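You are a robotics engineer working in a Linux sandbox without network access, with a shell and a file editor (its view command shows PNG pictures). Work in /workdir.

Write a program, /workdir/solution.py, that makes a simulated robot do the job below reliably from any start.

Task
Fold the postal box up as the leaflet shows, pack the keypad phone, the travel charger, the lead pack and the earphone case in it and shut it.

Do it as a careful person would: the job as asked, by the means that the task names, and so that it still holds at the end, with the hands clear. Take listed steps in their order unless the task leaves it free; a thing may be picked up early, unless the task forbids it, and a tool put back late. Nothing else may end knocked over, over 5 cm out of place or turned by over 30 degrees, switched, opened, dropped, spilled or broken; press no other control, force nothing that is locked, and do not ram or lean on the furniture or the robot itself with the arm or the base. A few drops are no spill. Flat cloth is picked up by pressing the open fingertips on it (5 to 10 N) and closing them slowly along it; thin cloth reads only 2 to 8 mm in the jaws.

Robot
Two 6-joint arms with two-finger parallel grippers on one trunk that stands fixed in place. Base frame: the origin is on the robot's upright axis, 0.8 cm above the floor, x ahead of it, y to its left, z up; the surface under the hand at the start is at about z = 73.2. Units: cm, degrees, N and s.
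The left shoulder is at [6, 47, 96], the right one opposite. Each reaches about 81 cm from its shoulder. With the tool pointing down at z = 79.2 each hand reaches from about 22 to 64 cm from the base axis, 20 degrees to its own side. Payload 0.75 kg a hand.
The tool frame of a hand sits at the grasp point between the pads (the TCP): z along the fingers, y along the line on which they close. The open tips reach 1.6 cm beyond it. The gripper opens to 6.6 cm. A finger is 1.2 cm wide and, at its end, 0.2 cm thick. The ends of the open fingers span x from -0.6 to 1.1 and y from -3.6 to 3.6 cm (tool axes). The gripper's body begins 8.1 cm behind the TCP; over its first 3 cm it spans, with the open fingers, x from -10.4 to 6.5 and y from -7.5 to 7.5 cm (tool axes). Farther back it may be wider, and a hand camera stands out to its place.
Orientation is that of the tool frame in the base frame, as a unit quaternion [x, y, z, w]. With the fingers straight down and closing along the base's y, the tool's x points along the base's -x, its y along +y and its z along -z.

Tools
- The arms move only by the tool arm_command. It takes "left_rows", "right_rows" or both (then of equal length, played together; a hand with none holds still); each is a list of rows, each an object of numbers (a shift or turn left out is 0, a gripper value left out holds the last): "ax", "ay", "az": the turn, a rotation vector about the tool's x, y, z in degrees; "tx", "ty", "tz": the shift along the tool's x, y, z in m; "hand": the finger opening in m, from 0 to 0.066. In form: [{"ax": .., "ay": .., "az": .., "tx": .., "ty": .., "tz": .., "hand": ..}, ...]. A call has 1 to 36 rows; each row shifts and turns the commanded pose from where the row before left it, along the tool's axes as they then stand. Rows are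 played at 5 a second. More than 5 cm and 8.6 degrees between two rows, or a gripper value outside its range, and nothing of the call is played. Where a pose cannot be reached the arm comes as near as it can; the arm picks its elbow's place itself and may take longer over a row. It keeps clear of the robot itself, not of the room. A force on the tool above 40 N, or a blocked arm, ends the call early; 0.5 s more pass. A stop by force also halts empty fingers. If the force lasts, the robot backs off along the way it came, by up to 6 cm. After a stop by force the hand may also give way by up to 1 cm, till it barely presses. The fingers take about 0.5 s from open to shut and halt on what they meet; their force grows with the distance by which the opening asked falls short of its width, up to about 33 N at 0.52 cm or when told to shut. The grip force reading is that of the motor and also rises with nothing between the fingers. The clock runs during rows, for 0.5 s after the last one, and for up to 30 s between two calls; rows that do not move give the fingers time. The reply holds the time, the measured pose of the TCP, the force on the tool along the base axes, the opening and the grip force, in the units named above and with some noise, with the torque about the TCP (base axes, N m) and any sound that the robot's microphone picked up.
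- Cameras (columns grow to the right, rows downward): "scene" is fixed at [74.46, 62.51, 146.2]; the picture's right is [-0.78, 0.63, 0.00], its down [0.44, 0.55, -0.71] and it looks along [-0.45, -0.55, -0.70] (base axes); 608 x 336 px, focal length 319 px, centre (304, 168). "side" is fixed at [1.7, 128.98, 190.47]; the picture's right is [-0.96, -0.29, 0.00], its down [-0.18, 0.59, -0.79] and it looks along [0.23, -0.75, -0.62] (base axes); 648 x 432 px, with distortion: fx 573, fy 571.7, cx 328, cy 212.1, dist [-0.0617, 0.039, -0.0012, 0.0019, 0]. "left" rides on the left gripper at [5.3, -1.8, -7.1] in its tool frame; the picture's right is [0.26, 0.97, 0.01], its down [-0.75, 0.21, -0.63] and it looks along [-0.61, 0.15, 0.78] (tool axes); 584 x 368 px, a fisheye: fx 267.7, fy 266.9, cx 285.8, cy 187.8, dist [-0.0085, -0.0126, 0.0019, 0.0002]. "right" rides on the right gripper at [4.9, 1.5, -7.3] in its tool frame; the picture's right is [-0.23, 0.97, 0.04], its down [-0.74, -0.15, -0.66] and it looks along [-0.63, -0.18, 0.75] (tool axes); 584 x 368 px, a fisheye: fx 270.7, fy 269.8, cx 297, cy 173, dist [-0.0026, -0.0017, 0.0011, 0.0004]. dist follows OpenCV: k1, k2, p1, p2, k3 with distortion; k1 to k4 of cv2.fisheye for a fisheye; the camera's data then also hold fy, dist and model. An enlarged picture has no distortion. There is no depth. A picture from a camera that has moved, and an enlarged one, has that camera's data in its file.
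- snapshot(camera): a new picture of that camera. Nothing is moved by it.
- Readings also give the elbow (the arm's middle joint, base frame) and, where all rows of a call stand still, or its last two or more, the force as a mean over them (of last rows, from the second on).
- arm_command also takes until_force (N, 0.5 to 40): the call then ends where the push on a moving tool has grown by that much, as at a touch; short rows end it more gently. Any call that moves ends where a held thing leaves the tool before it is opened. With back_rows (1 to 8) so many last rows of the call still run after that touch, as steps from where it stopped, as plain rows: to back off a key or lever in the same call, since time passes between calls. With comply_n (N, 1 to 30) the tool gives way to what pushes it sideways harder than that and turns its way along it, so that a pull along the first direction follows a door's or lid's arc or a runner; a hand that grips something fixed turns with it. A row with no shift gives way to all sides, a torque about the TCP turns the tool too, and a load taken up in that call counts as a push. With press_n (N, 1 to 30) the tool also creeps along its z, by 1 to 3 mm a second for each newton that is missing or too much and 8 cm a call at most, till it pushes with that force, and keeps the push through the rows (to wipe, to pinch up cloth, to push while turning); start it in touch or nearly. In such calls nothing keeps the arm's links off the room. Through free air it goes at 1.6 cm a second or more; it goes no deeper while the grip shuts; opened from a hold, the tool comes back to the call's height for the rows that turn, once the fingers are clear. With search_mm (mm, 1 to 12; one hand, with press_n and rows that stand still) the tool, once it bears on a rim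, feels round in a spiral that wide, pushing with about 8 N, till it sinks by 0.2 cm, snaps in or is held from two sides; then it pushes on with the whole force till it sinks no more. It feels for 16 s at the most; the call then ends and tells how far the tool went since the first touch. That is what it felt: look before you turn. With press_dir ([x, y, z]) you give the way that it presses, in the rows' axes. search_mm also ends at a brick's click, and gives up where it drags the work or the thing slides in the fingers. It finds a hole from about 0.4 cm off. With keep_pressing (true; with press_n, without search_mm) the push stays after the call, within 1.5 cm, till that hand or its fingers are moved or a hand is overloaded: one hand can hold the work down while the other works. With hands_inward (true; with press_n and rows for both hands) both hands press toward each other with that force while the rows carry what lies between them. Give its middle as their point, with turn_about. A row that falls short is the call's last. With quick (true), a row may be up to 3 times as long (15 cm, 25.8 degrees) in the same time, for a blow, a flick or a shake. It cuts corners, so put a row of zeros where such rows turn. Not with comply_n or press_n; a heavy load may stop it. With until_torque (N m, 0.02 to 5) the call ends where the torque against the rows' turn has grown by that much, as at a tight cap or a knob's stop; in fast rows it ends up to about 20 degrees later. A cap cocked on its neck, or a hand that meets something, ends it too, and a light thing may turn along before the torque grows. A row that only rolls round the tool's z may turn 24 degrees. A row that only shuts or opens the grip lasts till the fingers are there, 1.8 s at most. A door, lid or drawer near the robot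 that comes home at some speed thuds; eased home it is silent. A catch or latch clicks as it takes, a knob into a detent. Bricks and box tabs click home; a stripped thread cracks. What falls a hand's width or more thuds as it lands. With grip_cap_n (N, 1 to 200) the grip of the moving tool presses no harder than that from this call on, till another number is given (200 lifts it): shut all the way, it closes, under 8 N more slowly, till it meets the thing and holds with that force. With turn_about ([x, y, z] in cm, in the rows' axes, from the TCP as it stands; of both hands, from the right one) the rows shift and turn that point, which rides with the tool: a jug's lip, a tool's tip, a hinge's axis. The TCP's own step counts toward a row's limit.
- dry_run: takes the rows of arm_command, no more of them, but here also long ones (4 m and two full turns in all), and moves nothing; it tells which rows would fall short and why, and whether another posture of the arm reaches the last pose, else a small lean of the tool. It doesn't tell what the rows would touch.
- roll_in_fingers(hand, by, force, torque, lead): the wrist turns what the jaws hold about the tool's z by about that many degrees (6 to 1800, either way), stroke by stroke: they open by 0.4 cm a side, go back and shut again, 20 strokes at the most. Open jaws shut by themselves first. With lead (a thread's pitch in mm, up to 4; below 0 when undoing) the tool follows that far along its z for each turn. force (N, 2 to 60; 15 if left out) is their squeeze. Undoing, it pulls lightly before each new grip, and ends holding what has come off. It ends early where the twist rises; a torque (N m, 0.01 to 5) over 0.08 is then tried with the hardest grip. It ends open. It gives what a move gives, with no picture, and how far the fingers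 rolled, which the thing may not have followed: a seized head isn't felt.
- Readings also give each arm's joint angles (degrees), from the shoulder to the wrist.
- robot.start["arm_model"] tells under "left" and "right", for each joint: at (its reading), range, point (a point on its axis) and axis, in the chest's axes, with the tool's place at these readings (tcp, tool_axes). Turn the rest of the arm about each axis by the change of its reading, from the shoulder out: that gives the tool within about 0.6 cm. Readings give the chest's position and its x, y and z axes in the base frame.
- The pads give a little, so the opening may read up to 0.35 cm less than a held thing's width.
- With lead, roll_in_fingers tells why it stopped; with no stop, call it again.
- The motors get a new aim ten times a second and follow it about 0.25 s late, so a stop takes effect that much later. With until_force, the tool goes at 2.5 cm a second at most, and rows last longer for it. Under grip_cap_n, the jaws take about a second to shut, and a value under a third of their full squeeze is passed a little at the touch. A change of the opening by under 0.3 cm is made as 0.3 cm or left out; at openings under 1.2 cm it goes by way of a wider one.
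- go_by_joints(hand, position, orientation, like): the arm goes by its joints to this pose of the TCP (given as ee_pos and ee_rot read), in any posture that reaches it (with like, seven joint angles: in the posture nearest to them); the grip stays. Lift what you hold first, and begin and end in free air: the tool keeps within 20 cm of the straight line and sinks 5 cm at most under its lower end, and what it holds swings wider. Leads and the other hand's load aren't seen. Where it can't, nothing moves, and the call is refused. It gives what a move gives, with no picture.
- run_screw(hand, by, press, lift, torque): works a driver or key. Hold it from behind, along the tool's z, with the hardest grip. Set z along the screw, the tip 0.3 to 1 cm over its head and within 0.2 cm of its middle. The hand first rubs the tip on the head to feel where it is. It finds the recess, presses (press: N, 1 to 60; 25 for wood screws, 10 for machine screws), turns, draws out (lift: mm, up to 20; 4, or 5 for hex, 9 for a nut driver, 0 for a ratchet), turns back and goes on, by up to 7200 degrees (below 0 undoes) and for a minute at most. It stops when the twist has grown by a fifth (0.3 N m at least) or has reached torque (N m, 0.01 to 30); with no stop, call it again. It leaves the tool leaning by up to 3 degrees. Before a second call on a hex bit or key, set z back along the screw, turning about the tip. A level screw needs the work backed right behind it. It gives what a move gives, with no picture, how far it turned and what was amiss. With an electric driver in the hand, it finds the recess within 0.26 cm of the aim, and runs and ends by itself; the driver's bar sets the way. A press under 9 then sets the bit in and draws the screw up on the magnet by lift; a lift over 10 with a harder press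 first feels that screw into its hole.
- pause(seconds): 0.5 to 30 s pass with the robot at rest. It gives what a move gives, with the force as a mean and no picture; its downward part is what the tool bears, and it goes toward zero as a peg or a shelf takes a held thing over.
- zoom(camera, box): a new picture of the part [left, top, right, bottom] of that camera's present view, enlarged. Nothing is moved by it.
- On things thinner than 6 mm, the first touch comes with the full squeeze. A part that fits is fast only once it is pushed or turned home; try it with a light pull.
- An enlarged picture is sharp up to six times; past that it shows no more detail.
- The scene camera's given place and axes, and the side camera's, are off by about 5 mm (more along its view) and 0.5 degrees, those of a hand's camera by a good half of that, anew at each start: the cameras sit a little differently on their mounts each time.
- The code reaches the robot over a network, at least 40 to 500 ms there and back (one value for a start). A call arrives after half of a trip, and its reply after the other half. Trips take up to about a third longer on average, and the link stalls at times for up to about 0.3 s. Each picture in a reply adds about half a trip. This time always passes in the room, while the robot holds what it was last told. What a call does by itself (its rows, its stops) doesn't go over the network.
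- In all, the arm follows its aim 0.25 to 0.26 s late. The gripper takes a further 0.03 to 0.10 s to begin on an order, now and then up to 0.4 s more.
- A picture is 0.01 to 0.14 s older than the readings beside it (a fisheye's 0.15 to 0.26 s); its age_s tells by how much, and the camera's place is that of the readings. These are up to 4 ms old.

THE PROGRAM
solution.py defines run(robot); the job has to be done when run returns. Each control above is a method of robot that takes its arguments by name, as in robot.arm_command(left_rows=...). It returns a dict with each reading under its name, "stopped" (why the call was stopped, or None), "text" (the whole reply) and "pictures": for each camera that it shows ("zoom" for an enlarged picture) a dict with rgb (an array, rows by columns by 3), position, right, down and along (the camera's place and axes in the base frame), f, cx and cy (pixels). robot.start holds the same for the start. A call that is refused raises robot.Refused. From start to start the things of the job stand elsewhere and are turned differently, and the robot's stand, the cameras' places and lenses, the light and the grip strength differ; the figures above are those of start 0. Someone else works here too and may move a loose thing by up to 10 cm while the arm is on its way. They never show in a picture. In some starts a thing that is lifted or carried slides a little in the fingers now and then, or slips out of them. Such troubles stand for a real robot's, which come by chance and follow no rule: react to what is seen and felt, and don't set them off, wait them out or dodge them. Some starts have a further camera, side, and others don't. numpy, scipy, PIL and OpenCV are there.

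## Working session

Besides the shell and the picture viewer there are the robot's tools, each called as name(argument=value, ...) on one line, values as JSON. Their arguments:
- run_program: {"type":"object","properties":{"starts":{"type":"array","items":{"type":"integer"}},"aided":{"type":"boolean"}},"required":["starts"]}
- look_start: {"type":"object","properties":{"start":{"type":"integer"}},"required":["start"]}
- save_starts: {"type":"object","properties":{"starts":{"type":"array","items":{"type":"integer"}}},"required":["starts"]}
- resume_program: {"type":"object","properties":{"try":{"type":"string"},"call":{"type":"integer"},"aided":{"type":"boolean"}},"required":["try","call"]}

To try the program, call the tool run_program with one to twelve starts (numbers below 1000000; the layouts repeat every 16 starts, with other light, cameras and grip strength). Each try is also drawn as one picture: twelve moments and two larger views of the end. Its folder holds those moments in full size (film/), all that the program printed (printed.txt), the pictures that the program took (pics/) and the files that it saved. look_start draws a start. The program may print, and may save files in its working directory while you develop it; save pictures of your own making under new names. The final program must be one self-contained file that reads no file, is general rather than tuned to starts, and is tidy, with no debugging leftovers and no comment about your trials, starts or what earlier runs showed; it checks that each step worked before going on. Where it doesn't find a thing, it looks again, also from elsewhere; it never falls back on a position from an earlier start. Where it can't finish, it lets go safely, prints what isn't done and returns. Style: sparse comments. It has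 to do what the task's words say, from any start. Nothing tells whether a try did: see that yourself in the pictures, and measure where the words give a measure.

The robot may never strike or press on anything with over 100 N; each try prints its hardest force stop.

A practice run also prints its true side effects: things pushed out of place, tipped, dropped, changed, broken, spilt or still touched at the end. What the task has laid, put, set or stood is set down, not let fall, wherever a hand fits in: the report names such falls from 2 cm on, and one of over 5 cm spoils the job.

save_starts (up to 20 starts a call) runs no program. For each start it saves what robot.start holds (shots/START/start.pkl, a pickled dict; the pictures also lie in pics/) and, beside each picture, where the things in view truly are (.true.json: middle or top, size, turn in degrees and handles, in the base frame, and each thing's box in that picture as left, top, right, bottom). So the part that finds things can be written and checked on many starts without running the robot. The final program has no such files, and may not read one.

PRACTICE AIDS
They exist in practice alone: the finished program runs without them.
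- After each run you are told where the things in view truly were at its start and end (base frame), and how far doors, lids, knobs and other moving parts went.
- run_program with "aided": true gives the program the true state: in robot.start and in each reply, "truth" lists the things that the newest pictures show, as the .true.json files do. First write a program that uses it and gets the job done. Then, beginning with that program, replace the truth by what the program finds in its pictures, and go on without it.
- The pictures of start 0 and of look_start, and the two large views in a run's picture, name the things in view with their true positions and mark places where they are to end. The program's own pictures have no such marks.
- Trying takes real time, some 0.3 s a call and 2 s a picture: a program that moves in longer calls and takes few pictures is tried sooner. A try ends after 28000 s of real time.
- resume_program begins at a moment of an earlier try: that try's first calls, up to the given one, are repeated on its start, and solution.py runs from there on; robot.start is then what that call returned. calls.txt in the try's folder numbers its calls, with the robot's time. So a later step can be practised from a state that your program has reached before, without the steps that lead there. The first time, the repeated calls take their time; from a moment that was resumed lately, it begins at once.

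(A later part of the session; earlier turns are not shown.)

```bash
cd /workdir && cat src/c_box.py src/c_item.py src/d_arm.py src/e_rig.py
```

```text
# The blank's die cut, flat: x across it, y from the front wall to the lid, z up from the card's middle.
HALF = 0.14
SIDE_X, WALL_Y, EAR_Y, RIM_Y, INNER_Y, WING_X, FLAP_Y = 11.14, 8.67, 8.32, 13.55, 14.25, 10.69, 29.86


def mirrored(points):
    return points + [(-x, y) for x, y in points[::-1]]


def die_cut():
    """Panels by name: parent, a point of the crease, the way the panel extends from it, outline."""
    cut = {
        'base': (None, (0, 0), Y, mirrored([(SIDE_X, -WALL_Y), (SIDE_X, WALL_Y)])),
        'front': ('base', (0, -WALL_Y), -Y, mirrored([(11.3, -RIM_Y), (11.3, -WALL_Y)])),
        'rim': ('front', (0, -RIM_Y), -Y, mirrored([(10.9, -INNER_Y), (10.9, -RIM_Y)])),
        'inner': ('rim', (0, -INNER_Y), -Y, mirrored([(10.57, -18.77), (10.9, -INNER_Y)])),
        'back': ('base', (0, WALL_Y), Y, mirrored([(SIDE_X, WALL_Y), (SIDE_X, RIM_Y)])),
        'lid': ('back', (0, RIM_Y), Y, mirrored([(WING_X, RIM_Y), (WING_X, FLAP_Y)])),
        'flap': ('lid', (0, FLAP_Y), Y, mirrored([(10.28, FLAP_Y), (9.04, 34.06)])),
    }
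    for s, tag in ((1, '+'), (-1, '-')):
        half = {
            'side': ('base', (s * SIDE_X, 0), s * X,
                     [(SIDE_X, -EAR_Y), (16.05, -EAR_Y), (16.05, EAR_Y), (SIDE_X, EAR_Y)]),
            'front ear': ('side' + tag, (0, -EAR_Y), -Y,
                          [(11.48, -14.16), (14.86, -14.16), (15.88, -12.14), (15.88, -EAR_Y), (11.48, -EAR_Y)]),
            'back ear': ('side' + tag, (0, EAR_Y), Y,
                         [(11.48, EAR_Y), (15.88, EAR_Y), (15.88, 12.14), (14.86, 14.14), (11.48, 14.14)]),
            'wing': ('lid', (s * WING_X, 0), s * X,
                     [(WING_X, 14.3), (11.5, 14.6), (12.4, 15.1), (13.2, 15.95), (14.1, 17.4), (14.82, 18.86),
                      (14.82, 27.77), (WING_X, 29.33)]),
        }
        for name, (parent, crease, way, outline) in half.items():
            cut[name + tag] = (parent, crease, way, [(s * x, y) for x, y in outline][::s])
    return {name: (parent, np.array([*crease, 0.0]), way, np.array(outline))
            for name, (parent, crease, way, outline) in cut.items()}


PANELS = die_cut()


def panel_poses(angles):
    poses = {}
    for name, (parent, crease, way, _) in PANELS.items():
        R = rot((way[1], -way[0], 0), angles[name])
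        poses[name] = poses.get(parent, np.eye(4)) @ pose(R, crease - R @ crease)
    return poses


def lineage(name):
    return {name} | lineage(PANELS[name][0]) if name else set()


def stacked(poses):
    return np.stack(np.broadcast_arrays(*poses.values()), -3)


def outside_by(outline, pts):
    """How far points lie outside a convex anticlockwise outline (below zero: inside)."""
    along = np.roll(outline, -1, 0) - outline
    out = np.c_[along[:, 1], -along[:, 0]] / np.linalg.norm(along, axis=1)[:, None]
    return (pts[..., :2] @ out.T - (out * outline).sum(1)).max(-1)


def edge_samples(step=0.6):
    """Points on the panels' edges: panel, place, direction, whether it is cut there and shows its dark flutes."""
    rows = []
    for index, (_, _, _, outline) in enumerate(PANELS.values()):
        for a, b in zip(outline, np.roll(outline, -1, 0)):
            way, count = unit(vec(*(b - a), 0)), int(round(norm(b - a) / step))
            for t in (np.arange(count) + 0.5) / count:
                p = vec(*(a + t * (b - a)), 0)
                cut = min(outside_by(panel[3], p + 0.05 * np.cross(way, Z)) for panel in PANELS.values()) > 0
                rows.append((index, p, way, cut, cut and abs(way[1]) > 0.7))
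    return SimpleNamespace(**dict(zip(('panel', 'point', 'way', 'cut', 'fluted'), map(np.array, zip(*rows)))))


def face_samples():
    grid = block(np.arange(-15.5, 16), np.arange(-18.5, 34), [0])[::3]
    inside = np.array([outside_by(panel[3], grid) < 0 for panel in PANELS.values()])
    return SimpleNamespace(panel=inside.argmax(0)[inside.any(0)], point=grid[inside.any(0)])


def carried(frames, points):
    return (frames[..., :3, :3] @ points[..., None])[..., 0] + frames[..., :3, 3]


EDGES, FACES = edge_samples(), face_samples()
SLABS = {name: prism(panel[3], -HALF, HALF) for name, panel in PANELS.items()}
LENGTH = {name: float(((outline - crease[:2]) @ way[:2]).max()) for name, (_, crease, way, outline) in PANELS.items()}
WIDTH = {name: float(np.ptp(outline @ np.cross(way, Z)[:2])) for name, (_, _, way, outline) in PANELS.items()}


class Box:
    """Where the box lies and how far each crease is folded."""

    def __init__(self, place):
        self.place = place
        self.angles = dict.fromkeys(PANELS, 0.0)

    def panels(self, bent=None):
        return panel_poses({**self.angles, **(bent or {})})

    def crease(self, name, bent=None):
        """A crease's frame: x along it from its middle, y where the flat panel points, z to its inside."""
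        parent, point, way, outline = PANELS[name]
        along = np.cross(way, Z)
        span = (outline - point[:2]) @ along[:2]
        return self.panels(bent)[parent] @ pose(np.array([along, way, Z]).T, point + along * (span.max() + span.min()) / 2)

    def solids(self, bent=None, lift=np.eye(4)):
        poses = self.panels(bent)
        return [slab @ inv(lift @ poses[name]) for name, slab in SLABS.items()]

    def corners(self, bent=None):
        poses = self.panels(bent)
        return np.vstack([apply(poses[name], vec(*PANELS[name][3].T, 0)) for name in SLABS])

    def points(self):
        frames = stacked(self.panels())
        return np.vstack([carried(frames[EDGES.panel], EDGES.point)[::4], carried(frames[FACES.panel], FACES.point)[::4]])


# Rough length, width and height, and the colour that marks each thing.
ITEMS = {
    'keypad phone': ((11.2, 4.85, 1.65), lambda r, g, b, pale: r > 1.12 * g + np.maximum(g - b, 0) + 6),
    'lead pack': ((9.5, 4.5, 2.0), lambda r, g, b, pale: g > 1.1 * np.maximum(r, b) + 5),
    'earphone case': ((5.65, 5.05, 2.05), lambda r, g, b, pale: (b > 1.65 * r + 6) & (b > 1.3 * g)),
    'travel charger': ((5.8, 3.65, 2.1), lambda r, g, b, pale: (pale > 0.5) & (g < 0.58 * (r + b))),
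}


class Item:
    """A thing to be packed; its place is the middle of its underside, with x along it."""

    def __init__(self, name, place, size):
        self.name, self.place, self.size = name, place, np.array(size)
        self.on_edge = size[2] > 3

    def outline(self, margin=0.0):
        long, wide = self.size[:2] / 2 + margin
        return rectangle(-long, long, -wide, wide)

    def corners(self, margin):
        return apply(self.place, vec(*self.outline(margin).T, self.size[2]))

    @property
    def solid(self):
        return prism(self.outline(), -5, self.size[2]) @ inv(self.place)


TIP_Z, WIDE = 1.65, 6.6
FINGER_CUTS = np.array([(TIP_Z, -0.22, 0.78, 0.0, 0.17), (-3.0, -2.0, 1.85, 0.48, 2.25), (-4.8, -2.7, 2.8, 0.66, 2.7),
                        (-7.2, -2.0, 2.0, 0.75, 2.75)])


def finger_points():
    rows = []
    for z in (TIP_Z, 0.9, 0.1, -0.9, -1.9, -3.0, -4.0, -4.8, -6.0, -7.2):
        x0, x1, y0, y1 = (np.interp(-z, -FINGER_CUTS[:, 0], column) for column in FINGER_CUTS.T[1:])
        rows.append(block((x0, x1), (y0, y1), [z]))
    return np.vstack(rows)


FINGER = finger_points()
HOUSINGS = [block((-1.85, 1.85), np.linspace(-7.5, 7.5, 7), (-7.2, -10)),
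            block((-11, -8, -5, -2), (-2.7, 0, 2.7), (-9.5, -14)),
            block((3.5, 6.5), (-3.3, 0, 3.3), (-7, -9.5)),
            block((-3.5, 3.5), (-3.5, 3.5), (-11, -14, -17, -20, -23))]
HAND_BALLS = np.array([(0, y, -8.6, 2.3) for y in (-6, -3, 0, 3, 6)] + [(-8.3, 0, -11.8, 3.7), (-4, 0, -11.8, 3.5),
                      (4.7, 0, -8.3, 3.0), (0, 0, -12, 4.2), (0, 0, -16, 4.2)])
FINGER_BALLS = np.array([(0.3, 0.3, 0.9, 0.9), (0.1, 0.9, -1.3, 1.6), (0, 1.6, -4.5, 2.6)])


def fingers(opening):
    one = FINGER + (0, opening / 2, 0)
    return [one, one * (1, -1, 1)]


def wrench(force, lever=np.zeros(3)):
    return np.concatenate(np.broadcast_arrays(force, np.cross(lever, force)), -1)


class Arm:
    """One arm: maps between its readings and the true tool pose, and makes up for its soft joints."""

    FRICTION = np.array([0.25, 0.58, 0.3, 0.15, 0.08, 0.33])
    STIFFNESS = np.array([43, 265, 227, 10, 37, 10.4]) * 100
    MOST_GIVE = 5.8
    SPREAD = np.repeat((0.4, 0.006, 0.7, 2.0, 0.35, 0.005), 3)
    EASY = np.array([(-40, 115), (-45, 62), (34, 150), (-120, 120), (16, 112), (-163, 163)], float)

    def __init__(self, start, side):
        self.side, self.sign = side, 1 if side == 'left' else -1
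        self.kin = Kinematics(start, side)
        self.errors, self.gains = np.zeros(18), np.ones(3)
        self.read(start)
        self.picture = start['pictures'][side]
        self.camera = inv(self.reading) @ View(self.picture).T
        self.asked = self.opening
        self.engaged, self.load = False, None
        self.restart()

    def read(self, reply):
        self.reading = pose(Rotation.from_quat(reply[self.side + '_ee_rot']).as_matrix(), reply[self.side + '_ee_pos'])
        self.q = self.kin.inverse(self.reading)
        self.opening = reply[self.side + '_grip_width']
        self.grip = reply[self.side + '_finger_force']
        self.force = np.array(reply.get(self.side + '_mean force', reply[self.side + '_force']))

    def restart(self):
        self.command, self.aim, self.adrift = self.reading, self.q, False
        self.push = self.way = self.strain = self.bias = np.zeros(6)

    def mount(self, errors=None):
        errors = self.errors if errors is None else errors
        return pose(p=self.kin.shoulder) @ twist(errors) @ pose(p=-self.kin.shoulder)

    def true_pose(self, q, errors=None):
        errors = self.errors if errors is None else errors
        return self.mount(errors) @ self.kin.forward(q + errors[..., 6:12])

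    def camera_pose(self, q, errors=None):
        errors = self.errors if errors is None else errors
        return self.true_pose(q, errors) @ self.camera @ twist(errors[..., 12:])

    def joints(self, T):
        return self.kin.inverse(inv(self.mount()) @ T) - self.errors[6:12]

    @property
    def pose(self):
        return self.true_pose(self.q)

    @property
    def goal(self):
        return self.true_pose(self.aim)

    def awkward(self, q):
        return 0.15 * (short_of(q, self.EASY[:, 0]) + short_of(self.EASY[:, 1], q)).sum(-1)

    def balls(self, q, opening):
        T, _, joints = self.kin.chain(q + self.errors[6:12])
        one = FINGER_BALLS + (0, opening / 2, 0, 0)
        hand = np.vstack([one, one * (1, -1, 1, 1), HAND_BALLS])
        t = np.linspace(0, 1, 7)[:, None]
        links = [joints[..., a:a + 1, :] * (1 - t) + joints[..., b:b + 1, :] * t for a, b in ((4, 2), (2, 1))]
        centres = np.concatenate([apply(T, hand[:, :3])] + links, -2)
        return apply(self.mount(), centres), np.r_[hand[:, 3], [4.0] * 7, [5.5] * 7]

    def give(self, q, push):
        """How far the joints, and the tool with them, yield under a push."""
        J = self.kin.jacobian(q)
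        strain = (J * push[..., None, :]).sum(-1) / self.STIFFNESS
        return np.degrees(strain), norm((J[..., :3] * strain[..., None]).sum(-2))

    def order(self, q, push, opening):
        """The pose to command so that the joints come to q against their friction and a push."""
        strain, far = self.give(q, push)
        strain = strain * self.MOST_GIVE / max(far, self.MOST_GIVE)
        self.way = np.clip(self.way + (q - self.aim) / 0.08 + (strain - self.strain) / 0.4, -1, 1)
        self.aim, self.push, self.strain = q, push, strain
        if opening is not None:
            self.asked = opening = min(max(float(opening), 0.0), WIDE)
        low, high = self.kin.limits.T
        return self.kin.forward(np.clip(q + strain + self.way * self.FRICTION + self.bias, low + 0.7, high - 0.7)), opening

    def divided(self, orders):
        here, pieces = self.command, []
        for there, opening in orders:
            far, wide = gap(here, there)
            count = int(max(far / 4.6, wide / 8.2)) + 1
            pieces += [(blend(here, there, i / count), None) for i in range(1, count)] + [(there, opening)]
            here = there
        return pieces

    def rows(self, orders, count):
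        rows = []
        for there, opening in orders[:count]:
            step, self.command = inv(self.command) @ there, there
            values = [*step[:3, 3] / 100, *np.degrees(rotvec(step[:3, :3]))] + ([] if opening is None else [round(opening / 100, 5)])
            rows.append(dict(zip(('tx', 'ty', 'tz', 'ax', 'ay', 'az', 'hand'), map(float, values))))
        return rows + [{'tx': 0.0}] * (count - len(rows))


PLATFORM = prism(rectangle(-40, 17, -90, 90), 77.5, 83.3)


class Rig:
    """Both arms, what stands around them, and the moves that they can make."""

    def __init__(self, robot):
        self.robot = robot
        self.arms = [Arm(robot.start, side) for side in SIDES]
        self.reply = robot.start
        self.random = np.random.default_rng(1)
        self.box = None
        self.table = 74.0
        self.top = rectangle(30, 60, -50, 50)
        self.fixtures, self.walls = [], []
        self.items, self.packed = {}, set()
        self.heard = ''

    def other(self, arm):
        return self.arms[1 - self.arms.index(arm)]

    def send(self, tracks, rest=0, **options):
        """Plays each arm's list of (joints, push, opening)."""
        orders = {arm: [arm.order(*step) for step in track + track[-1:] * rest] for arm, track in tracks.items()}
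        while any(orders.values()):
            orders = {arm: arm.divided(order) for arm, order in orders.items()}
            count = min(max(map(len, orders.values())), 36)
            self.reply = self.robot.arm_command(**{arm.side + '_rows': arm.rows(order, count) for arm, order in orders.items()},
                                                **options)
            lines, stop = self.reply['text'].split('\n'), self.reply['stopped']
            self.heard += ''.join(line for line in lines if 'click' in line)
            for arm in self.arms:
                arm.read(self.reply)
            if stop and 'left the tool' in stop and not any(arm.load for arm in self.arms):
                # A wall that folds away from a finger counts as lost, too.
                count = int(re.search(r'\d+|$', stop)[0] or count)
                for arm in self.arms:
                    orders[arm], arm.command = orders.get(arm, [])[count:] or [(arm.command, arm.asked)], arm.reading
                continue
            for arm in self.arms:
                arm.adrift |= any('short by' in line and line.startswith(arm.side) for line in lines)
                if stop:
                    arm.restart()
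            if stop:
                raise Failed(stop)
            orders = {arm: order[count:] for arm, order in orders.items()}

    def track(self, arm, poses, push=None, opening=None, step=1.5, angle=5.0):
        """Straight pieces through the poses; push and opening are one value or one for each pose."""
        poses = np.reshape(poses, (-1, 4, 4))
        pushes = np.broadcast_to(arm.push if push is None else push, (len(poses), 6))
        openings = np.broadcast_to(opening, len(poses))
        here, load, track = arm.goal, arm.push, []
        for there, new, width in zip(poses, pushes, openings):
            far, wide = gap(here, there)
            count = int(max(far / step, wide / angle, np.abs(arm.give(arm.aim, new - load)[0]).max() / 1.5)) + 1
            for t in np.arange(1, count + 1) / count:
                track.append((arm.joints(blend(here, there, t)), load + t * (new - load), width))
            here, load = there, new
        return track

    def move(self, arm, poses, push=None, opening=None, step=1.5, angle=5.0, **options):
        self.send({arm: self.track(arm, poses, push, opening, step, angle)}, **options)

    def jaws(self, arm, opening, rest=1, **options):
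        self.send({arm: [(arm.aim, arm.push, opening)]}, rest, **options)

    def settle(self, arm, within=0.12, tries=2):
        for _ in range(tries):
            far, wide = gap(arm.pose, arm.goal)
            if far < within and wide < 4 * within:
                break
            arm.bias = arm.bias + 0.8 * np.clip(arm.aim - arm.q, -1.5, 1.5)
            self.send({arm: [(arm.aim, arm.push, None)]})

    def things(self, but=None):
        return [item.solid for item in self.items.values() if item is not but]

    def scenery(self):
        return self.fixtures + [PLATFORM] + self.box.solids(None, self.box.place)

    def hand_cost(self, arm, T, opening, panels, frame=np.eye(4), room=-0.15, but=None):
        """How far a hand's pose is from easy reach and free room; the fingers may come within room."""
        q = arm.joints(T)
        shape = np.vstack(fingers(opening) + HOUSINGS)
        margin = np.clip(room + 0.2 * (-0.5 - shape[:, 2]), room, max(room, 1.0))
        pts = apply(T, shape)
        low = pts[..., 2].reshape(-1, len(shape)).min(0) < self.table + 13
        cost = arm.awkward(q) + short_of(pts[..., 2] - self.table, margin).max(-1)
        cost += short_of(distance([PLATFORM], pts[..., low, :]), 1.8).max(-1, initial=0)
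        cost += short_of(distance(self.things(but), pts[..., low, :]), 0.6).max(-1, initial=0)
        cost += short_of(distance(self.fixtures + self.walls, pts), 1.8).max(-1)
        cost += 2 * short_of(distance(panels, apply(inv(frame) @ T, shape)), margin).max(-1)
        return cost, q

    @staticmethod
    def crowding(first, second):
        apart = norm(first[0][..., :, None, :] - second[0][..., None, :, :]) - first[1][:, None] - second[1]
        return short_of(apart, 2.0).max((-1, -2))

    def search(self, cost_of, ranges, rounds=22, size=48):
        """The cheapest values by differential evolution; a range is (low, liked, high) or a pair of choices."""
        low, liked, high = (np.array([r[i] for r in ranges.values()], float) for i in (0, -2, -1))
        free = np.array([len(r) == 3 for r in ranges.values()])
        draw = self.random

        def rated(batch):
            batch = np.where(free, np.clip(batch, low, high), np.where(abs(batch - low) < abs(batch - high), low, high))
            fault = cost_of(SimpleNamespace(**dict(zip(ranges, batch.T))))
            return np.c_[fault + 0.5 * (free * ((batch - liked) / (high - low)) ** 2).sum(1), fault, batch]

        anywhere = draw.uniform(low, high, (4 * size, len(low)))
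        kept = rated(np.where(free, liked + (anywhere - liked) * draw.uniform(0.2, 1, (4 * size, 1)), anywhere))
        kept = kept[np.argsort(kept[:, 0])[:size]]
        for _ in range(rounds):
            own = kept[:, 2:]
            good, first, second = (own[draw.integers(0, count, size)] for count in (size // 6, size, size))
            mixed = own + draw.uniform(0.4, 0.9, (size, 1)) * (good - own + first - second)
            tried = rated(np.where(draw.random(own.shape) < 0.8, mixed, own))
            kept = np.where(tried[:, :1] < kept[:, :1], tried, kept)
            kept = kept[np.argsort(kept[:, 0])]
        return SimpleNamespace(**dict(zip(ranges, kept[0, 2:])), fault=kept[0, 1], score=kept[0, 0])

    def route_cost(self, arm, corners, opening):
        """The hand trails and cuts corners, so it needs more room the farther it is from the route's ends."""
        t = np.linspace(0, 1, 11)[:, None]
        q = np.concatenate([a[..., None, :] * (1 - t) + b[..., None, :] * t for a, b in zip(corners, corners[1:])], -2)
        T, other = arm.true_pose(q), self.other(arm)
        away = np.minimum(*(norm((T - T[..., [end], :, :])[..., :3, 3]) for end in (0, -1)))
        pts = apply(T, np.vstack([finger[::3] for finger in fingers(opening)] + HOUSINGS))
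        room = np.minimum(distance(self.scenery() + self.things() + self.walls, pts), pts[..., 2] - self.table).min(-1)
        crowding = self.crowding(arm.balls(q, opening), other.balls(other.aim, other.opening))
        return (short_of(room, np.minimum(1.2 + 0.3 * away, 4.5)) ** 2 / 4 + crowding).sum(-1)

    def route(self, arm, goal, opening):
        """The corners of a way in joint angles, and how far it is from free."""
        way, fault = [goal], self.route_cost(arm, np.linspace(arm.aim, goal, 4), opening)
        for _ in range(3):
            if fault < 0.05:
                break
            T = arm.true_pose(arm.aim + np.sort(self.random.uniform(0, 1, (2, 30, 1)), 0) * (goal - arm.aim))
            aside = self.random.uniform((-12, -12, 0), (6, 12, 20), (30, 3)) * self.random.uniform(0.4, 1, (2, 30, 1))
            corners = np.array(np.broadcast_arrays(arm.aim, *arm.joints(pose(p=aside) @ T), goal))
            faults = self.route_cost(arm, corners, opening) + 100 * arm.awkward(corners[1:3]).sum(0)
            best = np.argmin(faults + 0.002 * norm(np.diff(corners, axis=0)).sum(0))
            if faults[best] < 0.9 * fault:
                way, fault = list(corners[1:, best]), faults[best]
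        return way, fault

    def realign(self, arm):
        """After a row that fell short, the commanded pose is known again only when it has been set anew."""
        arm.adrift = False
        with suppress(self.robot.Refused):
            arm.read(self.robot.go_by_joints(hand=arm.side, position=arm.reading[:3, 3].tolist(),
                                             orientation=Rotation.from_matrix(arm.reading[:3, :3]).as_quat().tolist()))
            arm.restart()

    def travel(self, arm, T, opening=None, rest=0):
        """Goes through free air to a pose."""
        if arm.adrift:
            self.realign(arm)
        goal, width, other = arm.joints(T), arm.opening if opening is None else opening, self.other(arm)
        corners, fault = self.route(arm, goal, width)
        if fault > 0.3 and not other.engaged and gap(other.goal, self.home(other))[0] > 2 and gap(T, self.home(arm))[0] > 2:
            self.park(other)
            corners, fault = self.route(arm, goal, width)
        track = []
        for a, b in zip([arm.aim] + corners, corners):
            poses = arm.kin.forward(np.linspace(a, b, 9))
            far, wide = np.max([gap(A, B) for A, B in zip(poses, poses[1:])], 0) * 8
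            count = int(max(far / 4.0, wide / 7.5, np.abs(b - a).max() / 10)) + 2
            steps = np.minimum(np.minimum(np.arange(count), np.arange(count)[::-1]) + 1, 2)
            track += [(a + (b - a) * t, np.zeros(6), opening) for t in np.cumsum(steps) / steps.sum()]
        self.send({arm: track}, rest)

    def home(self, arm):
        return pose(rot(Z, -30 * arm.sign) @ DOWN, (32, 36 * arm.sign, 95))

    def park(self, arm):
        self.travel(arm, self.home(arm), WIDE, rest=1)
```

```bash
cd /workdir && cat src/g_moves.py src/h_plan.py src/x_dev.py src/x_job.py
```

```text
# One moment of a move, in the box's frame: the working hand, the creases as bent then, the push that it takes.
Stage = namedtuple('Stage', 'pose opening bent push point way lift held', defaults=(None, np.zeros(3), None, np.zeros(3), np.eye(4), ()))
Loose = namedtuple('Loose', 'names low high')
CREASE_STIFFNESS = 0.009
SPIN = (0, 180)
LOCKED = {'front': 89.5, 'rim': 84, 'inner': 95, 'front ear+': 90, 'front ear-': 90, 'side+': 89, 'side-': 89}


def hand(frame, pitch, spin=0):
    """The tool with its fingertips about a frame's origin, closing along its y and tilted about that line."""
    return frame @ shift(z=0.5 * abs(sin(pitch))) @ turn(Y, pitch) @ pose(DOWN) @ turn(Z, spin) @ shift(-0.28, 0, -TIP_Z)


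def set_after(bend):
    return 0.6 * max(bend - 15, 0)


def bend_for(set_angle):
    return 15 + set_angle / 0.6


def spring(box, name, angle):
    return CREASE_STIFFNESS * WIDTH[name] * max(angle - max(box.angles[name], set_after(angle)), 0)


class Press:
    """Shut fingers that hold a flat panel on the table."""

    def __init__(self, xs, ys, force=30):
        self.ranges = dict(hold_x=xs, hold_y=ys, hold_turn=(-270, 0, 270), hold_lean=(-35, 0, 35), hold_pitch=(-40, 0, 40))
        self.force = force

    @staticmethod
    def pose(p):
        return hand(shift(p.hold_x, p.hold_y, HALF) @ turn(Z, p.hold_turn) @ turn(X, p.hold_lean), p.hold_pitch)


class Move:
    """A way of working: what the other hand holds, what it takes up, and the creases that it leaves in doubt."""

    hold = item = None
    loose = ()

    @property
    def choices(self):
        return {**self.ranges, **(self.hold.ranges if self.hold else {})}


class Sweep(Move):
    """A fingertip takes a flat panel up by its cut edge, gets under it and carries it round its crease."""

    def __init__(self, box, name, hold, to, top=38, thrust=None):
        self.box, self.name, self.hold, self.to, self.top = box, name, hold, to, top
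        self.thrust = thrust or 2.2 * WIDTH[name] / LENGTH[name]
        self.last, self.first_lean, self.upright, self.narrow = name, -4, 110, 3.0
        ears = [ear for ear in PANELS if PANELS[ear][0] == name and box.angles[ear] < 20]
        self.dragging = 5 * len(ears) * name.startswith('side')
        self.loose = [Loose([name], 0, 112)] + [Loose(ears, -49, 0)] * bool(ears)
        self.ranges = dict(along=(-3.2, 0, 3.2), pitch=(-35, 0, 35), lean=(-36, -30, -24), last_lean=(-25, -8, -2), spin=SPIN)

    def bent(self, angle):
        return {self.name: angle}

    def edge(self, bent=None):
        """The cut edge in the crease's frame, and the slope of the panel that it belongs to."""
        T = inv(self.box.crease(self.name)) @ self.box.crease(self.last, bent)
        T = T @ turn(X, {**self.box.angles, **(bent or {})}[self.last])
        return apply(T, (0, LENGTH[self.last], -HALF)), (np.degrees(np.arctan2(T[2, 1], T[1, 1])) + 45) % 360 - 45

    def stage(self, p, bent, lean, thrust=0, lift=0, depth=0, opening=WIDE, inner=False):
        """The edge lies on a finger, depth from its tip; on a panel steeper than the finger, the tip pushes."""
        crease, (edge, angle) = self.box.crease(self.name), self.edge(bent)
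        slope, panel = np.maximum(angle, (114 if inner else 84) + lean), crease[:3, :3] @ rot(X, angle)
        tip = edge + vec(p.along, -depth * cos(slope), -depth * sin(slope))
        tip[..., 2] = np.maximum(tip[..., 2], -HALF - 0.17 * sin(lean))
        frame = crease @ pose(p=tip) @ turn(X, lean) @ shift(y=opening / 2 if inner else -opening / 2)
        return Stage(hand(frame, p.pitch, p.spin), opening, bent, panel @ (0, -thrust, lift), apply(crease, tip), panel[:, 2])

    def flat(self):
        return self.edge()[0][2] < 0.4

    def beside(self, p):
        stage = self.stage(p, {}, self.first_lean) if self.flat() else self.swung(p, self.edge()[1])
        return Stage(pose(p=0.7 * self.box.crease(self.name)[:3, 1] + 0.4 * Z) @ stage.pose, stage.opening)

    def lifted(self, p, angle, thrust):
        return self.stage(p, self.bent(angle), p.lean + 0.7 * max(angle - 30, 0), thrust, min(angle / 12, 1) * 0.55 * self.thrust, 0.1)

    def swung(self, p, angle):
        edge, rest = self.edge()
        depth = np.interp(angle, (rest + 25, rest + 55), (min(edge[2] + HALF, 1.2), 1.2)) + np.interp(angle, (70, 110), (0, 0.5))
        bent, lean = self.bent(angle), p.lean + (p.last_lean - p.lean) * min(angle / self.upright, 1)
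        lift = spring(self.box, self.last, bent[self.last]) / (LENGTH[self.last] - np.interp(angle, (60, 80), (0, depth)))
        lift += np.interp(angle, (125, 160), (0, self.dragging))
        return self.stage(p, bent, lean, np.interp(angle, (15, 45), (0.25 * self.thrust, 0)), lift, depth,
                          np.interp(angle, (90, 130), (WIDE, self.narrow)))

    def stroke(self, p):
        rest = self.edge()[1]
        return [self.swung(p, angle) for angle in np.r_[rest, np.linspace(rest, self.to, int((self.to - rest) / 5) + 2)]]

    def stages(self, p):
        return [self.beside(p)] + [self.stage(p, {}, p.lean, self.thrust)] * int(self.flat()) + [
            self.swung(p, angle) for angle in np.linspace(self.edge()[1], self.to, 4)[1:]]


class Roll(Sweep):
    """The inner finger raises the front wall against the sides and turns the inner wall down; the outer one comes to back it."""

    # The inner fingertip's distance from the wall and its height, the lean, two creases, the push inward and down.
    PATH = [(3.1, 6.0, -35, 70, 0, 5, 1), (3.1, 5.0, -24, 88, 3, 4.5, 3), (3.1, 3.8, -8, 92, 25, 2.5, 6),
            (3.1, 1.9, 8, 92, 55, 0.5, 5), (3.0, 0.15, 16, 92, 58, 0, 4), (0.84, 0.6, 14, 72, 108, -1.5, 0),
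            (0.84, 1.6, 12, 72, 108, 0, 0), (0.84, 1.1, 26, 84, 96, 0, 0)]

    def __init__(self, box, hold):
        # A wall that is already curled is raised by the outer finger.
        self.curled = box.angles['rim'] + box.angles['inner'] > 58
        super().__init__(box, 'front', hold, 89 if self.curled else 163, 48, 3.5)
        self.last, self.upright, self.narrow = 'front' if self.curled else 'inner', 85, WIDE
        self.loose = [Loose(['front'], 0, 98), Loose(['rim', 'inner'], 0, 98)]
        self.ranges.update(lean=(-40, -34, -28), last_lean=(-42, -37, -34))

    def bent(self, angle):
        if self.curled:
            return {'front': angle}
        front, rim, inner = (self.box.angles[name] for name in ('front', 'rim', 'inner'))
        flex = np.clip((angle - front - rim - inner) / 5, 0, 6)
        front = min(angle - rim - inner - 2 * flex, 93)
        return {'front': front, 'rim': angle - front - inner - flex, 'inner': inner + flex}

    def swung(self, p, angle):
        if self.curled:
            return super().swung(p, angle)
        depth = np.interp(angle, (55, 95), (min(self.edge()[0][2], 1.5), 2.7))
        return self.stage(p, self.bent(angle), p.last_lean, np.interp(angle, (15, 60), (1.5, 0)), np.interp(angle, (100, 120), (1, 4)),
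                          depth, np.interp(angle, (50, 85), (0, 4)), True)

    def rolled(self, p, t):
        inside, height, lean, rim, inner, inward, down = (np.interp(t, range(len(self.PATH)), row) for row in zip(*self.PATH))
        crease, tip = self.box.crease('front'), vec(p.along, -inside, height)
        opening = max((inside + 0.2) / cos(lean), (inside + 0.2) * cos(lean) + (5 - height) * sin(lean - 6))
        return Stage(hand(crease @ pose(p=tip) @ turn(X, lean) @ shift(y=opening / 2), p.pitch, p.spin), opening,
                     {'front': 90, 'rim': rim, 'inner': inner}, crease[:3, :3] @ (0, -inward, -down), apply(crease, tip), -Z)

    def stroke(self, p):
        closing = [self.stage(p, self.bent(self.to), p.last_lean, 0, 4, 1.2, opening) for opening in (5.9, 5.2, 4.5)]
        return super().stroke(p) + closing * int(self.curled)

    def stages(self, p):
        return super().stages(p) + [self.rolled(p, 4)]


class Lid(Sweep):
    """The lid raises the back wall, and then comes over the tray."""

    def __init__(self, box, hold, to):
        super().__init__(box, 'back', hold, to, 48, 3.5)
        self.last, self.first_lean = 'lid', -38
        self.loose = [Loose(['back'], 0, 98), Loose(['lid'], -7, 98)]
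        self.ranges.update(lean=(-50, -44, -38), last_lean=(-48, -40, -20))

    def bent(self, angle):
        lid = max(angle - 90, self.box.angles['lid'])
        return {'back': angle - lid, 'lid': lid}

    def swung(self, p, angle):
        lean = p.lean + (p.last_lean - p.lean) * np.interp(angle, (90, 180), (0, 1))
        depth = min(np.interp(angle, (60, 135, 160), (2.2, 4, 7)), 1.2 * self.edge(self.bent(angle))[0][2])
        return self.stage(p, self.bent(angle), lean, 0, 0.8, depth)


class Guide:
    """The hand in front of the box, by the place of its upper fingertip."""

    ranges = dict(hold_pitch=(-45, 0, 45), hold_spin=SPIN)
    force = 3

    @staticmethod
    def pose(p, y=-9.3, z=3.6, lean=38, opening=0):
        return hand(shift(0, y, z) @ turn(X, lean) @ shift(y=-opening / 2), p.hold_pitch, p.hold_spin)


class Shut(Lid):
    """One hand brings the lid over and holds the back wall upright; the other pinches the flap in and leads it down."""

    def __init__(self, box):
        super().__init__(box, Guide, 90 + max(box.angles['lid'], 62))
        self.ranges = dict(along=(-0.3, 0, 0.3), pitch=(-35, 0, 35), lean=(-68, -62, -57), spin=SPIN)

    def swung(self, p, angle):
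        if angle > 120 and self.bent(angle)['back'] > 80:
            return self.behind(p, 5, 2.5, angle)
        # A lid that has been shut before is pushed near its crease, or its wings would come down on the ears.
        share = np.interp(self.box.angles['lid'], (20, 45), (1, 0.4))
        reach = np.interp(angle, (75, 120), (12.3, 5.3))
        return self.stage(p, self.bent(angle), p.lean, 0, 8 / reach, LENGTH['lid'] - share * reach, share * WIDE, True)

    def behind(self, p, forward, down=0, angle=None):
        tip, angle = vec(p.along, WALL_Y + HALF, 3.5), angle or self.to
        frame = pose(p=tip) @ turn(X, p.lean - (39 + p.lean) * (angle - 120) / 32) @ shift(y=-WIDE / 2)
        return Stage(hand(frame, p.pitch, p.spin), WIDE, self.bent(angle), vec(0, -forward, -down), tip, -Z)

    @staticmethod
    def before(p, force):
        return Stage(Guide.pose(p, -8.85), 0, {}, force * Y, vec(0, -8.8, 3.6))

    def pinch(self, p, lid, flap, reach=3.0, down=1.5):
        """The upper fingertip is on the lid, the lower one on the flap."""
        top = self.box.crease('flap', {'back': 90, 'lid': lid})
        face = top @ turn(X, flap)
        upper, lower = apply(top, (0, -3.2, -HALF)), apply(face, (0, reach, -HALF))
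        span, push = upper - lower, down * top[:3, 2] + spring(self.box, 'flap', flap) / 2.4 * face[:3, 2]
        return Stage(Guide.pose(p, *upper[1:], np.degrees(np.arctan2(span[2], span[1])), norm(span)), norm(span),
                     {'back': 90, 'lid': lid, 'flap': flap}, push, (upper + lower) / 2)

    def stages(self, p):
        return super().stages(p) + [self.behind(p, 5)._replace(held=held) for held in ((-6.5, 13.5, 5), (-9, 11, 35))]


class Tuck(Move):
    """A fingertip leads an ear round the end of its wall, low down: pushed higher up, the wall tips and the ear digs in."""

    ranges = dict(pitch=(14, 25, 42), last_lean=(10, 22, 28), spin=SPIN)

    def __init__(self, box, name, hold, to):
        self.box, self.name, self.hold, self.to = box, name, hold, to
        wall = PANELS[name][0]
        self.loose = [Loose([name], -49, 119), Loose([wall], box.angles[wall], box.angles[wall])]

    def stage(self, p, angle):
        _, _, way, outline = PANELS[self.name]
        out, end = np.sign(outline[0, 0]), way[1]
        along, onward = vec(-out * sin(angle), end * cos(angle), 0), -vec(out * cos(angle), end * sin(angle), 0)
        tip = vec(out * SIDE_X, end * EAR_Y, 1.6) + 4.4 * along - (0.2 + 0.45 * abs(sin(angle))) * onward
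        opening, lean = np.interp(angle, (60, 130), (5.5, 2.0)), np.interp(angle, (90, 150), (0, 1)) * p.last_lean
        frame = pose(p=tip) @ turn(Z, 90) @ turn(X, -out * lean) @ shift(y=out * opening / 2)
        return Stage(hand(frame, end * p.pitch, p.spin), opening, {self.name: max(angle + 10, self.box.angles[self.name])},
                     onward * spring(self.box, self.name, angle) / 4.4, tip, onward)

    def stroke(self, p, count=16):
        return [self.stage(p, angle) for angle in np.linspace(self.box.angles[self.name] - 30, self.to, count)]

    def stages(self, p):
        return self.stroke(p, 3) + [self.stage(p, 120)]


class Carry(Move):
    """The box slides to a new place, held by a standing panel."""

    opening = 2.5

    def __init__(self, box, handle, target):
        self.box, self.handle, self.lift = box, handle, inv(box.place) @ target
        span = WIDTH[handle] / 2 - 3.5
        self.ranges = dict(along=(-span, 0, span), pitch=(-45, 0, 45), spin=SPIN)

    def grip(self, p):
        frame = self.box.crease(self.handle) @ turn(X, self.box.angles[self.handle] - 90)
        return hand(frame @ shift(p.along, 0, LENGTH[self.handle] - 2.6), p.pitch, p.spin)

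    def stages(self, p, count=4):
        lifts = [blend(np.eye(4), self.lift, t) for t in np.linspace(0, 1, count)]
        return [Stage(lift @ self.grip(p), self.opening, lift=lift) for lift in lifts]


class Drag(Carry):
    """The flat blank slides along under the fingertips of both hands."""

    opening, hold = 0, Press((-9, 0, 9), (-8, -3, 6), 7)

    def __init__(self, box, target):
        super().__init__(box, 'lid', target)
        self.ranges = dict(x=(-9, 0, 9), y=(16, 22, 28), spin=(-270, 0, 270), lean=(-35, 0, 35), pitch=(-40, 0, 40))

    def grip(self, p):
        return hand(shift(p.x, p.y, HALF) @ turn(Z, p.spin) @ turn(X, p.lean), p.pitch)


class Put(Move):
    """A thing is taken across its width and set down at a place in the box's frame."""

    ranges = dict(along=(-0.7, 0, 0.7), pitch=(-40, 0, 40), spin=SPIN, flip=SPIN)

    def __init__(self, item, slot=None):
        self.item, self.slot = item, slot

    @staticmethod
    def grip(p):
        return hand(shift(p.along, 0, 0.4), p.pitch, p.spin)

    def stages(self, p):
        return [Stage(self.slot @ turn(Z, p.flip) @ self.grip(p), self.item.size[1])]


class Planner(Rig):
    """Chooses the hands' stances for a move, and the place where the box has to lie for it."""

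    def grasp_cost(self, arm, item, T, place):
        return self.hand_cost(arm, T, WIDE, self.box.solids(), place, but=item)[0]

    def move_cost(self, move, worker, p, place):
        holder, last = self.other(worker), None
        cost = self.grasp_cost(worker, move.item, move.item.place @ move.grip(p), place) if move.item else 0
        for stage in move.stages(p):
            panels, push = self.box.solids(stage.bent, stage.lift), place[..., :3, :3] @ stage.push
            more, q = self.hand_cost(worker, place @ stage.pose, stage.opening, panels, place, but=move.item)
            more += 0.15 * short_of(4.5, worker.give(q, wrench(push))[1])
            balls = worker.balls(q, stage.opening)
            more += short_of(distance(panels, apply(inv(place), balls[0][..., -14:, :])), 5.5).max(-1)
            more += short_of(distance(self.fixtures + self.walls + [PLATFORM], apply(place @ stage.lift, self.box.corners(stage.bent))), 1.0).max(-1)
            if stage.point is not None:
                tip = carried(place, stage.point)
                more += short_of(-outside_by(self.top, tip), 1.5) * (tip[..., 2] < self.table + 0.3)
            if move.hold:
                T = stage.lift @ move.hold.pose(p, *stage.held)
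                held, held_q = self.hand_cost(holder, place @ T, 0, panels, place)
                if last is None:
                    held += self.hand_cost(holder, place @ T @ shift(z=-7), 0, panels, place, 1)[0]
                sunk = holder.kin.forward(held_q + holder.give(held_q, wrench(-0.8 * move.hold.force * Z))[0])
                more += held + short_of(distance([PLATFORM], apply(sunk, np.vstack(HOUSINGS))), 2.5).max(-1)
                more += 0.01 * short_of(15, abs(np.cross((stage.pose - T)[..., :3, 3], stage.push)[..., 2]))
                more += 0.05 * short_of(5.5, holder.give(held_q, wrench(-0.7 * move.hold.force * Z - 0.4 * push * (1, 1, 0)))[1])
                more += 0.5 * self.crowding(balls, holder.balls(held_q, 0))
                q = np.concatenate([q, held_q], -1)
            cost, last = np.maximum(cost, more) + 0.1 * more + (0 if last is None else 0.1 * short_of(100, np.abs(q - last).max(-1))), q
        return cost

    def place_cost(self, place, items):
        """The box should lie on the table, and rather not where a thing is."""
        feet = apply(place, block((-SIDE_X, SIDE_X), (-WALL_Y, FLAP_Y if self.box.angles['back'] < 15 else WALL_Y), [0]))
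        cost = short_of(-outside_by(self.top, feet), 2.0).max(-1)
        for item in items:
            cost = cost + 0.04 * short_of(distance([item.solid], apply(place, self.box.points())).min(-1), 3).clip(0, 3)
        return cost

    def by_either(self, cost_of, ranges, rounds=22):
        options = [SimpleNamespace(**vars(self.search(lambda p: cost_of(arm, p), ranges, rounds)), arm=arm) for arm in self.arms]
        return min(options, key=lambda best: best.score)

    def stance(self, move):
        return self.by_either(lambda arm, p: self.move_cost(move, arm, p, self.box.place), move.choices)

    def place_for(self, move):
        here = self.box.place

        def place(p):
            return shift(p.dx, p.dy) @ here @ shift(y=8) @ turn(Z, p.yaw) @ shift(y=-8)

        items, self.items = self.items, {}
        lying = [item for name, item in items.items() if name not in self.packed]
        best = self.by_either(lambda arm, p: self.move_cost(move, arm, p, place(p)) + self.place_cost(place(p), lying),
                              dict(dx=(-20, 0, 20), dy=(-35, 0, 35), yaw=(-70, 0, 70), **move.choices), 30)
        self.items = items
        return place(best), best
import pickle
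LOG=[]
def _slim(r): return {**r,'pictures':{k:{a:b for a,b in v.items() if a!='rgb'} for k,v in r.get('pictures',{}).items()}}
class Rec:
    def __init__(s,robot):
        s.r=robot; s.start=robot.start; s.Refused=robot.Refused; s.n=0; s.truth={}
        LOG.append(('start',{},_slim(robot.start),0))
    def __getattr__(s,name):
        def f(**kw):
            s.n+=1
            r=getattr(s.r,name)(**kw)
            LOG.append((name,kw,_slim(r),s.n))
            if name=='arm_command':
                s.truth={}
                for l in r['text'].split('\n'):
                    if 'short by' in l or 'thud' in l or 'crack' in l: print('  TEXT',s.n,l[:10],l[-90:])
            s.truth.update({t['name']:t for t in r.get('truth',[])})
            return r
        return f
    def save(s):
        pickle.dump(LOG,open('log.pkl','wb'))
import json, time, traceback, glob
def show(p): return ' '.join(f'{k.replace("hold_","h")}={v:.1f}' if k!='arm' else v.side for k,v in vars(p).items())
def tname(k):
    n=k.replace('postal box ','').replace('lid ','').replace('wall top','rim').replace(' wall','')
    if n.startswith('left '): n=n[5:]+'-'
    if n.startswith('right '): n=n[6:]+'+'
    return n
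class _P(pickle.Pickler):
    def persistent_id(s,o):
        if isinstance(o,type) and globals().get(o.__name__) is o and o.__module__==Rec.__module__: return o.__name__
class _U(pickle.Unpickler):
    def persistent_load(s,n): return globals()[n]
STEPS='survey raise_sides turn_in_ears roll_front_wall fold_lid_edges raise_back_wall pack shut_lid'.split()
class Dev(Job):
    walls=[];verbose=1;watch=();off=np.eye(4);step='survey'
    def dump(s,name):
        r=s.robot;s.n=r.n;s.robot=None;rep=s.reply;s.reply={k:v for k,v in rep.items() if k!='pictures'}
        for c in s.stands: c.view.rgb=None
        for a in s.arms: a.picture=dict(a.picture,rgb=a.picture['rgb'].shape)
        _P(open(name+'.ck','wb')).dump(s.__dict__);s.robot=r;s.fill()
    def fill(s):
        for a in s.arms: a.picture['rgb']=np.zeros(a.picture['rgb'],np.uint8)
    def ck(s,name):
        s.dump(str(s.robot.n));print('CK',s.robot.n,name,'t=%.0f'%s.reply['clock'],flush=True)
    @classmethod
    def load(c,robot,f):
        s=c.__new__(c);s.__dict__=_U(open('/workdir/runs/'+f+'.ck','rb')).load();s.robot=robot;robot.n=s.n
        for a in s.arms:
            if not hasattr(a,'picture'): a.picture=dict(json.load(open('/workdir/runs/073_'+f[4:].split('/')[0]+'/pics/000_%s.json'%a.side)),rgb=(368,584,3))
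        s.fill()
        return s
    @classmethod
    def auto(c,robot,*names):
        return c.load(robot,min(names,key=lambda f:abs(c.load(robot,f).reply['clock']-robot.start['clock'])))
    def attempt(s,work,move):
        s.ck(type(move).__name__+' '+(getattr(move,'name','') or move.item.name)+' '+str(getattr(move,'to','')));super().attempt(work,move)
    def prepare(s,move):
        p=super().prepare(move);print(' plan',show(p));return p
    def place_for(s,move):
        T,p=super().place_for(move);print(' place',s.box.place[:2,3].round(1),heading(s.box.place).round(),'->',T[:2,3].round(1),heading(T).round(),'fault %.1f'%p.fault);return T,p
    def transfer(s,p,item,target,*a):
        print(' transfer',s.robot.n,item.name,item.place[:2,3].round(1),'->',target[:2,3].round(1),show(p));super().transfer(p,item,target,*a)
    def locate(s,name):
        n=s.robot.n;it=super().locate(name);t=s.robot.truth.get(name)
        if t: print('  item',s.robot.n,name,'calls',s.robot.n-n,'err',(apply(s.off,t['centre'])-it.place[:3,3])[:2].round(1),round(wrap(heading(it.place)-90-t['yaw'],180)),(it.size[1::-1]-t['size'][:2]).round(1),'box',apply(inv(s.box.place),it.place[:3,3])[:2].round(1),'tilt',t['tilt'])
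        return it
    def tangles(s,T): return {tname(t['name']):t['now'] for t in T if 'now' in t and t['name'].startswith('postal')}
    def tplace(s):
        b=s.robot.truth.get('postal box');return b and [s.off@shift(*b['centre'])@turn(Z,b['yaw']),b['tilt']]
    def survey(s):
        super().survey();T=s.tplace()
        if T: s.off=s.box.place@inv(T[0]);print('survey',s.robot.n,(s.box.place-T[0])[:3,3].round(2))
    def note(s,arm,stage,more=0):
        A=s.tangles(s.reply.get('truth',[]));e=s.box.place[:3,:3].T@(arm.pose[:3,3]-arm.goal[:3,3]);T=s.tplace()
        bb=' box %s %d %s'%((inv(s.box.place)@T[0])[:3,3].round(1),round(heading(inv(s.box.place)@T[0])),T[1]) if T else ''
        print('    .',s.robot.n,' '.join('%s %.0f/%.0f'%(k,v,A.get(k,np.nan)) for k,v in (stage.bent or {}).items()),'flap %.0f'%A.get('flap',np.nan) if s.step=='shut_lid' else '','e',e.round(1),'w',arm.opening,'m%.1f'%more,bb,'CLICK'*bool(s.heard and s.step=='roll_front_wall'))
    def look(s,loose=()):
        s.loose=loose;s.dump('look%d'%s.robot.n);super().look(loose)
    def measure(s,sights,loose):
        ok=super().measure(sights,loose);A=s.tangles(s.robot.truth.values());T=s.tplace();E=s.box.angles
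        D=inv(s.box.place)@T[0] if T else np.eye(4)
        bad=[k for k in A if abs(A[k]-E[k])>4]
        print('  look',s.robot.n,s.box.place[:2,3].round(1),heading(s.box.place).round(),'d%.2f'%norm(D[:2,3]),'ag%.2f'%s.agreement(sights),'' if ok else 'UNSURE',' '.join('%s=%.0f/%.0f'%(k,E[k],A.get(k,np.nan))+'!'*(k in bad) for k in dict.fromkeys([*(n for g in loose for n in g.names),*bad])))
        return ok
    def go(s,last='shut_lid'):
        for k in STEPS[STEPS.index(s.step):STEPS.index(last)+1]: getattr(s,k)()
def _wrap(k,f):
    def g(s):
        s.step=k;f(s);print('DONE',k,s.robot.n,'t=%.0f'%s.reply['clock'],flush=True)
    g.__name__=k;return g
for _k in STEPS: setattr(Dev,_k,_wrap(_k,getattr(Dev,_k)))
_run=run
def run(robot):
    import sys
    robot=Rec(robot);so=sys.stdout;sys.stdout=open('dev.txt','w')
    try: main(robot)
    except Exception: traceback.print_exc(limit=-2,file=so);traceback.print_exc(limit=-4,file=sys.stdout)
    finally: robot.save();sys.stdout.close();sys.stdout=so
def _once(s):
    s.attempt(s.shut,Shut(s.box));r=s.robot.pause(seconds=10);print('END',s.tangles(s.robot.snapshot(camera='scene').get('truth',[])))
Dev.once=_once
```

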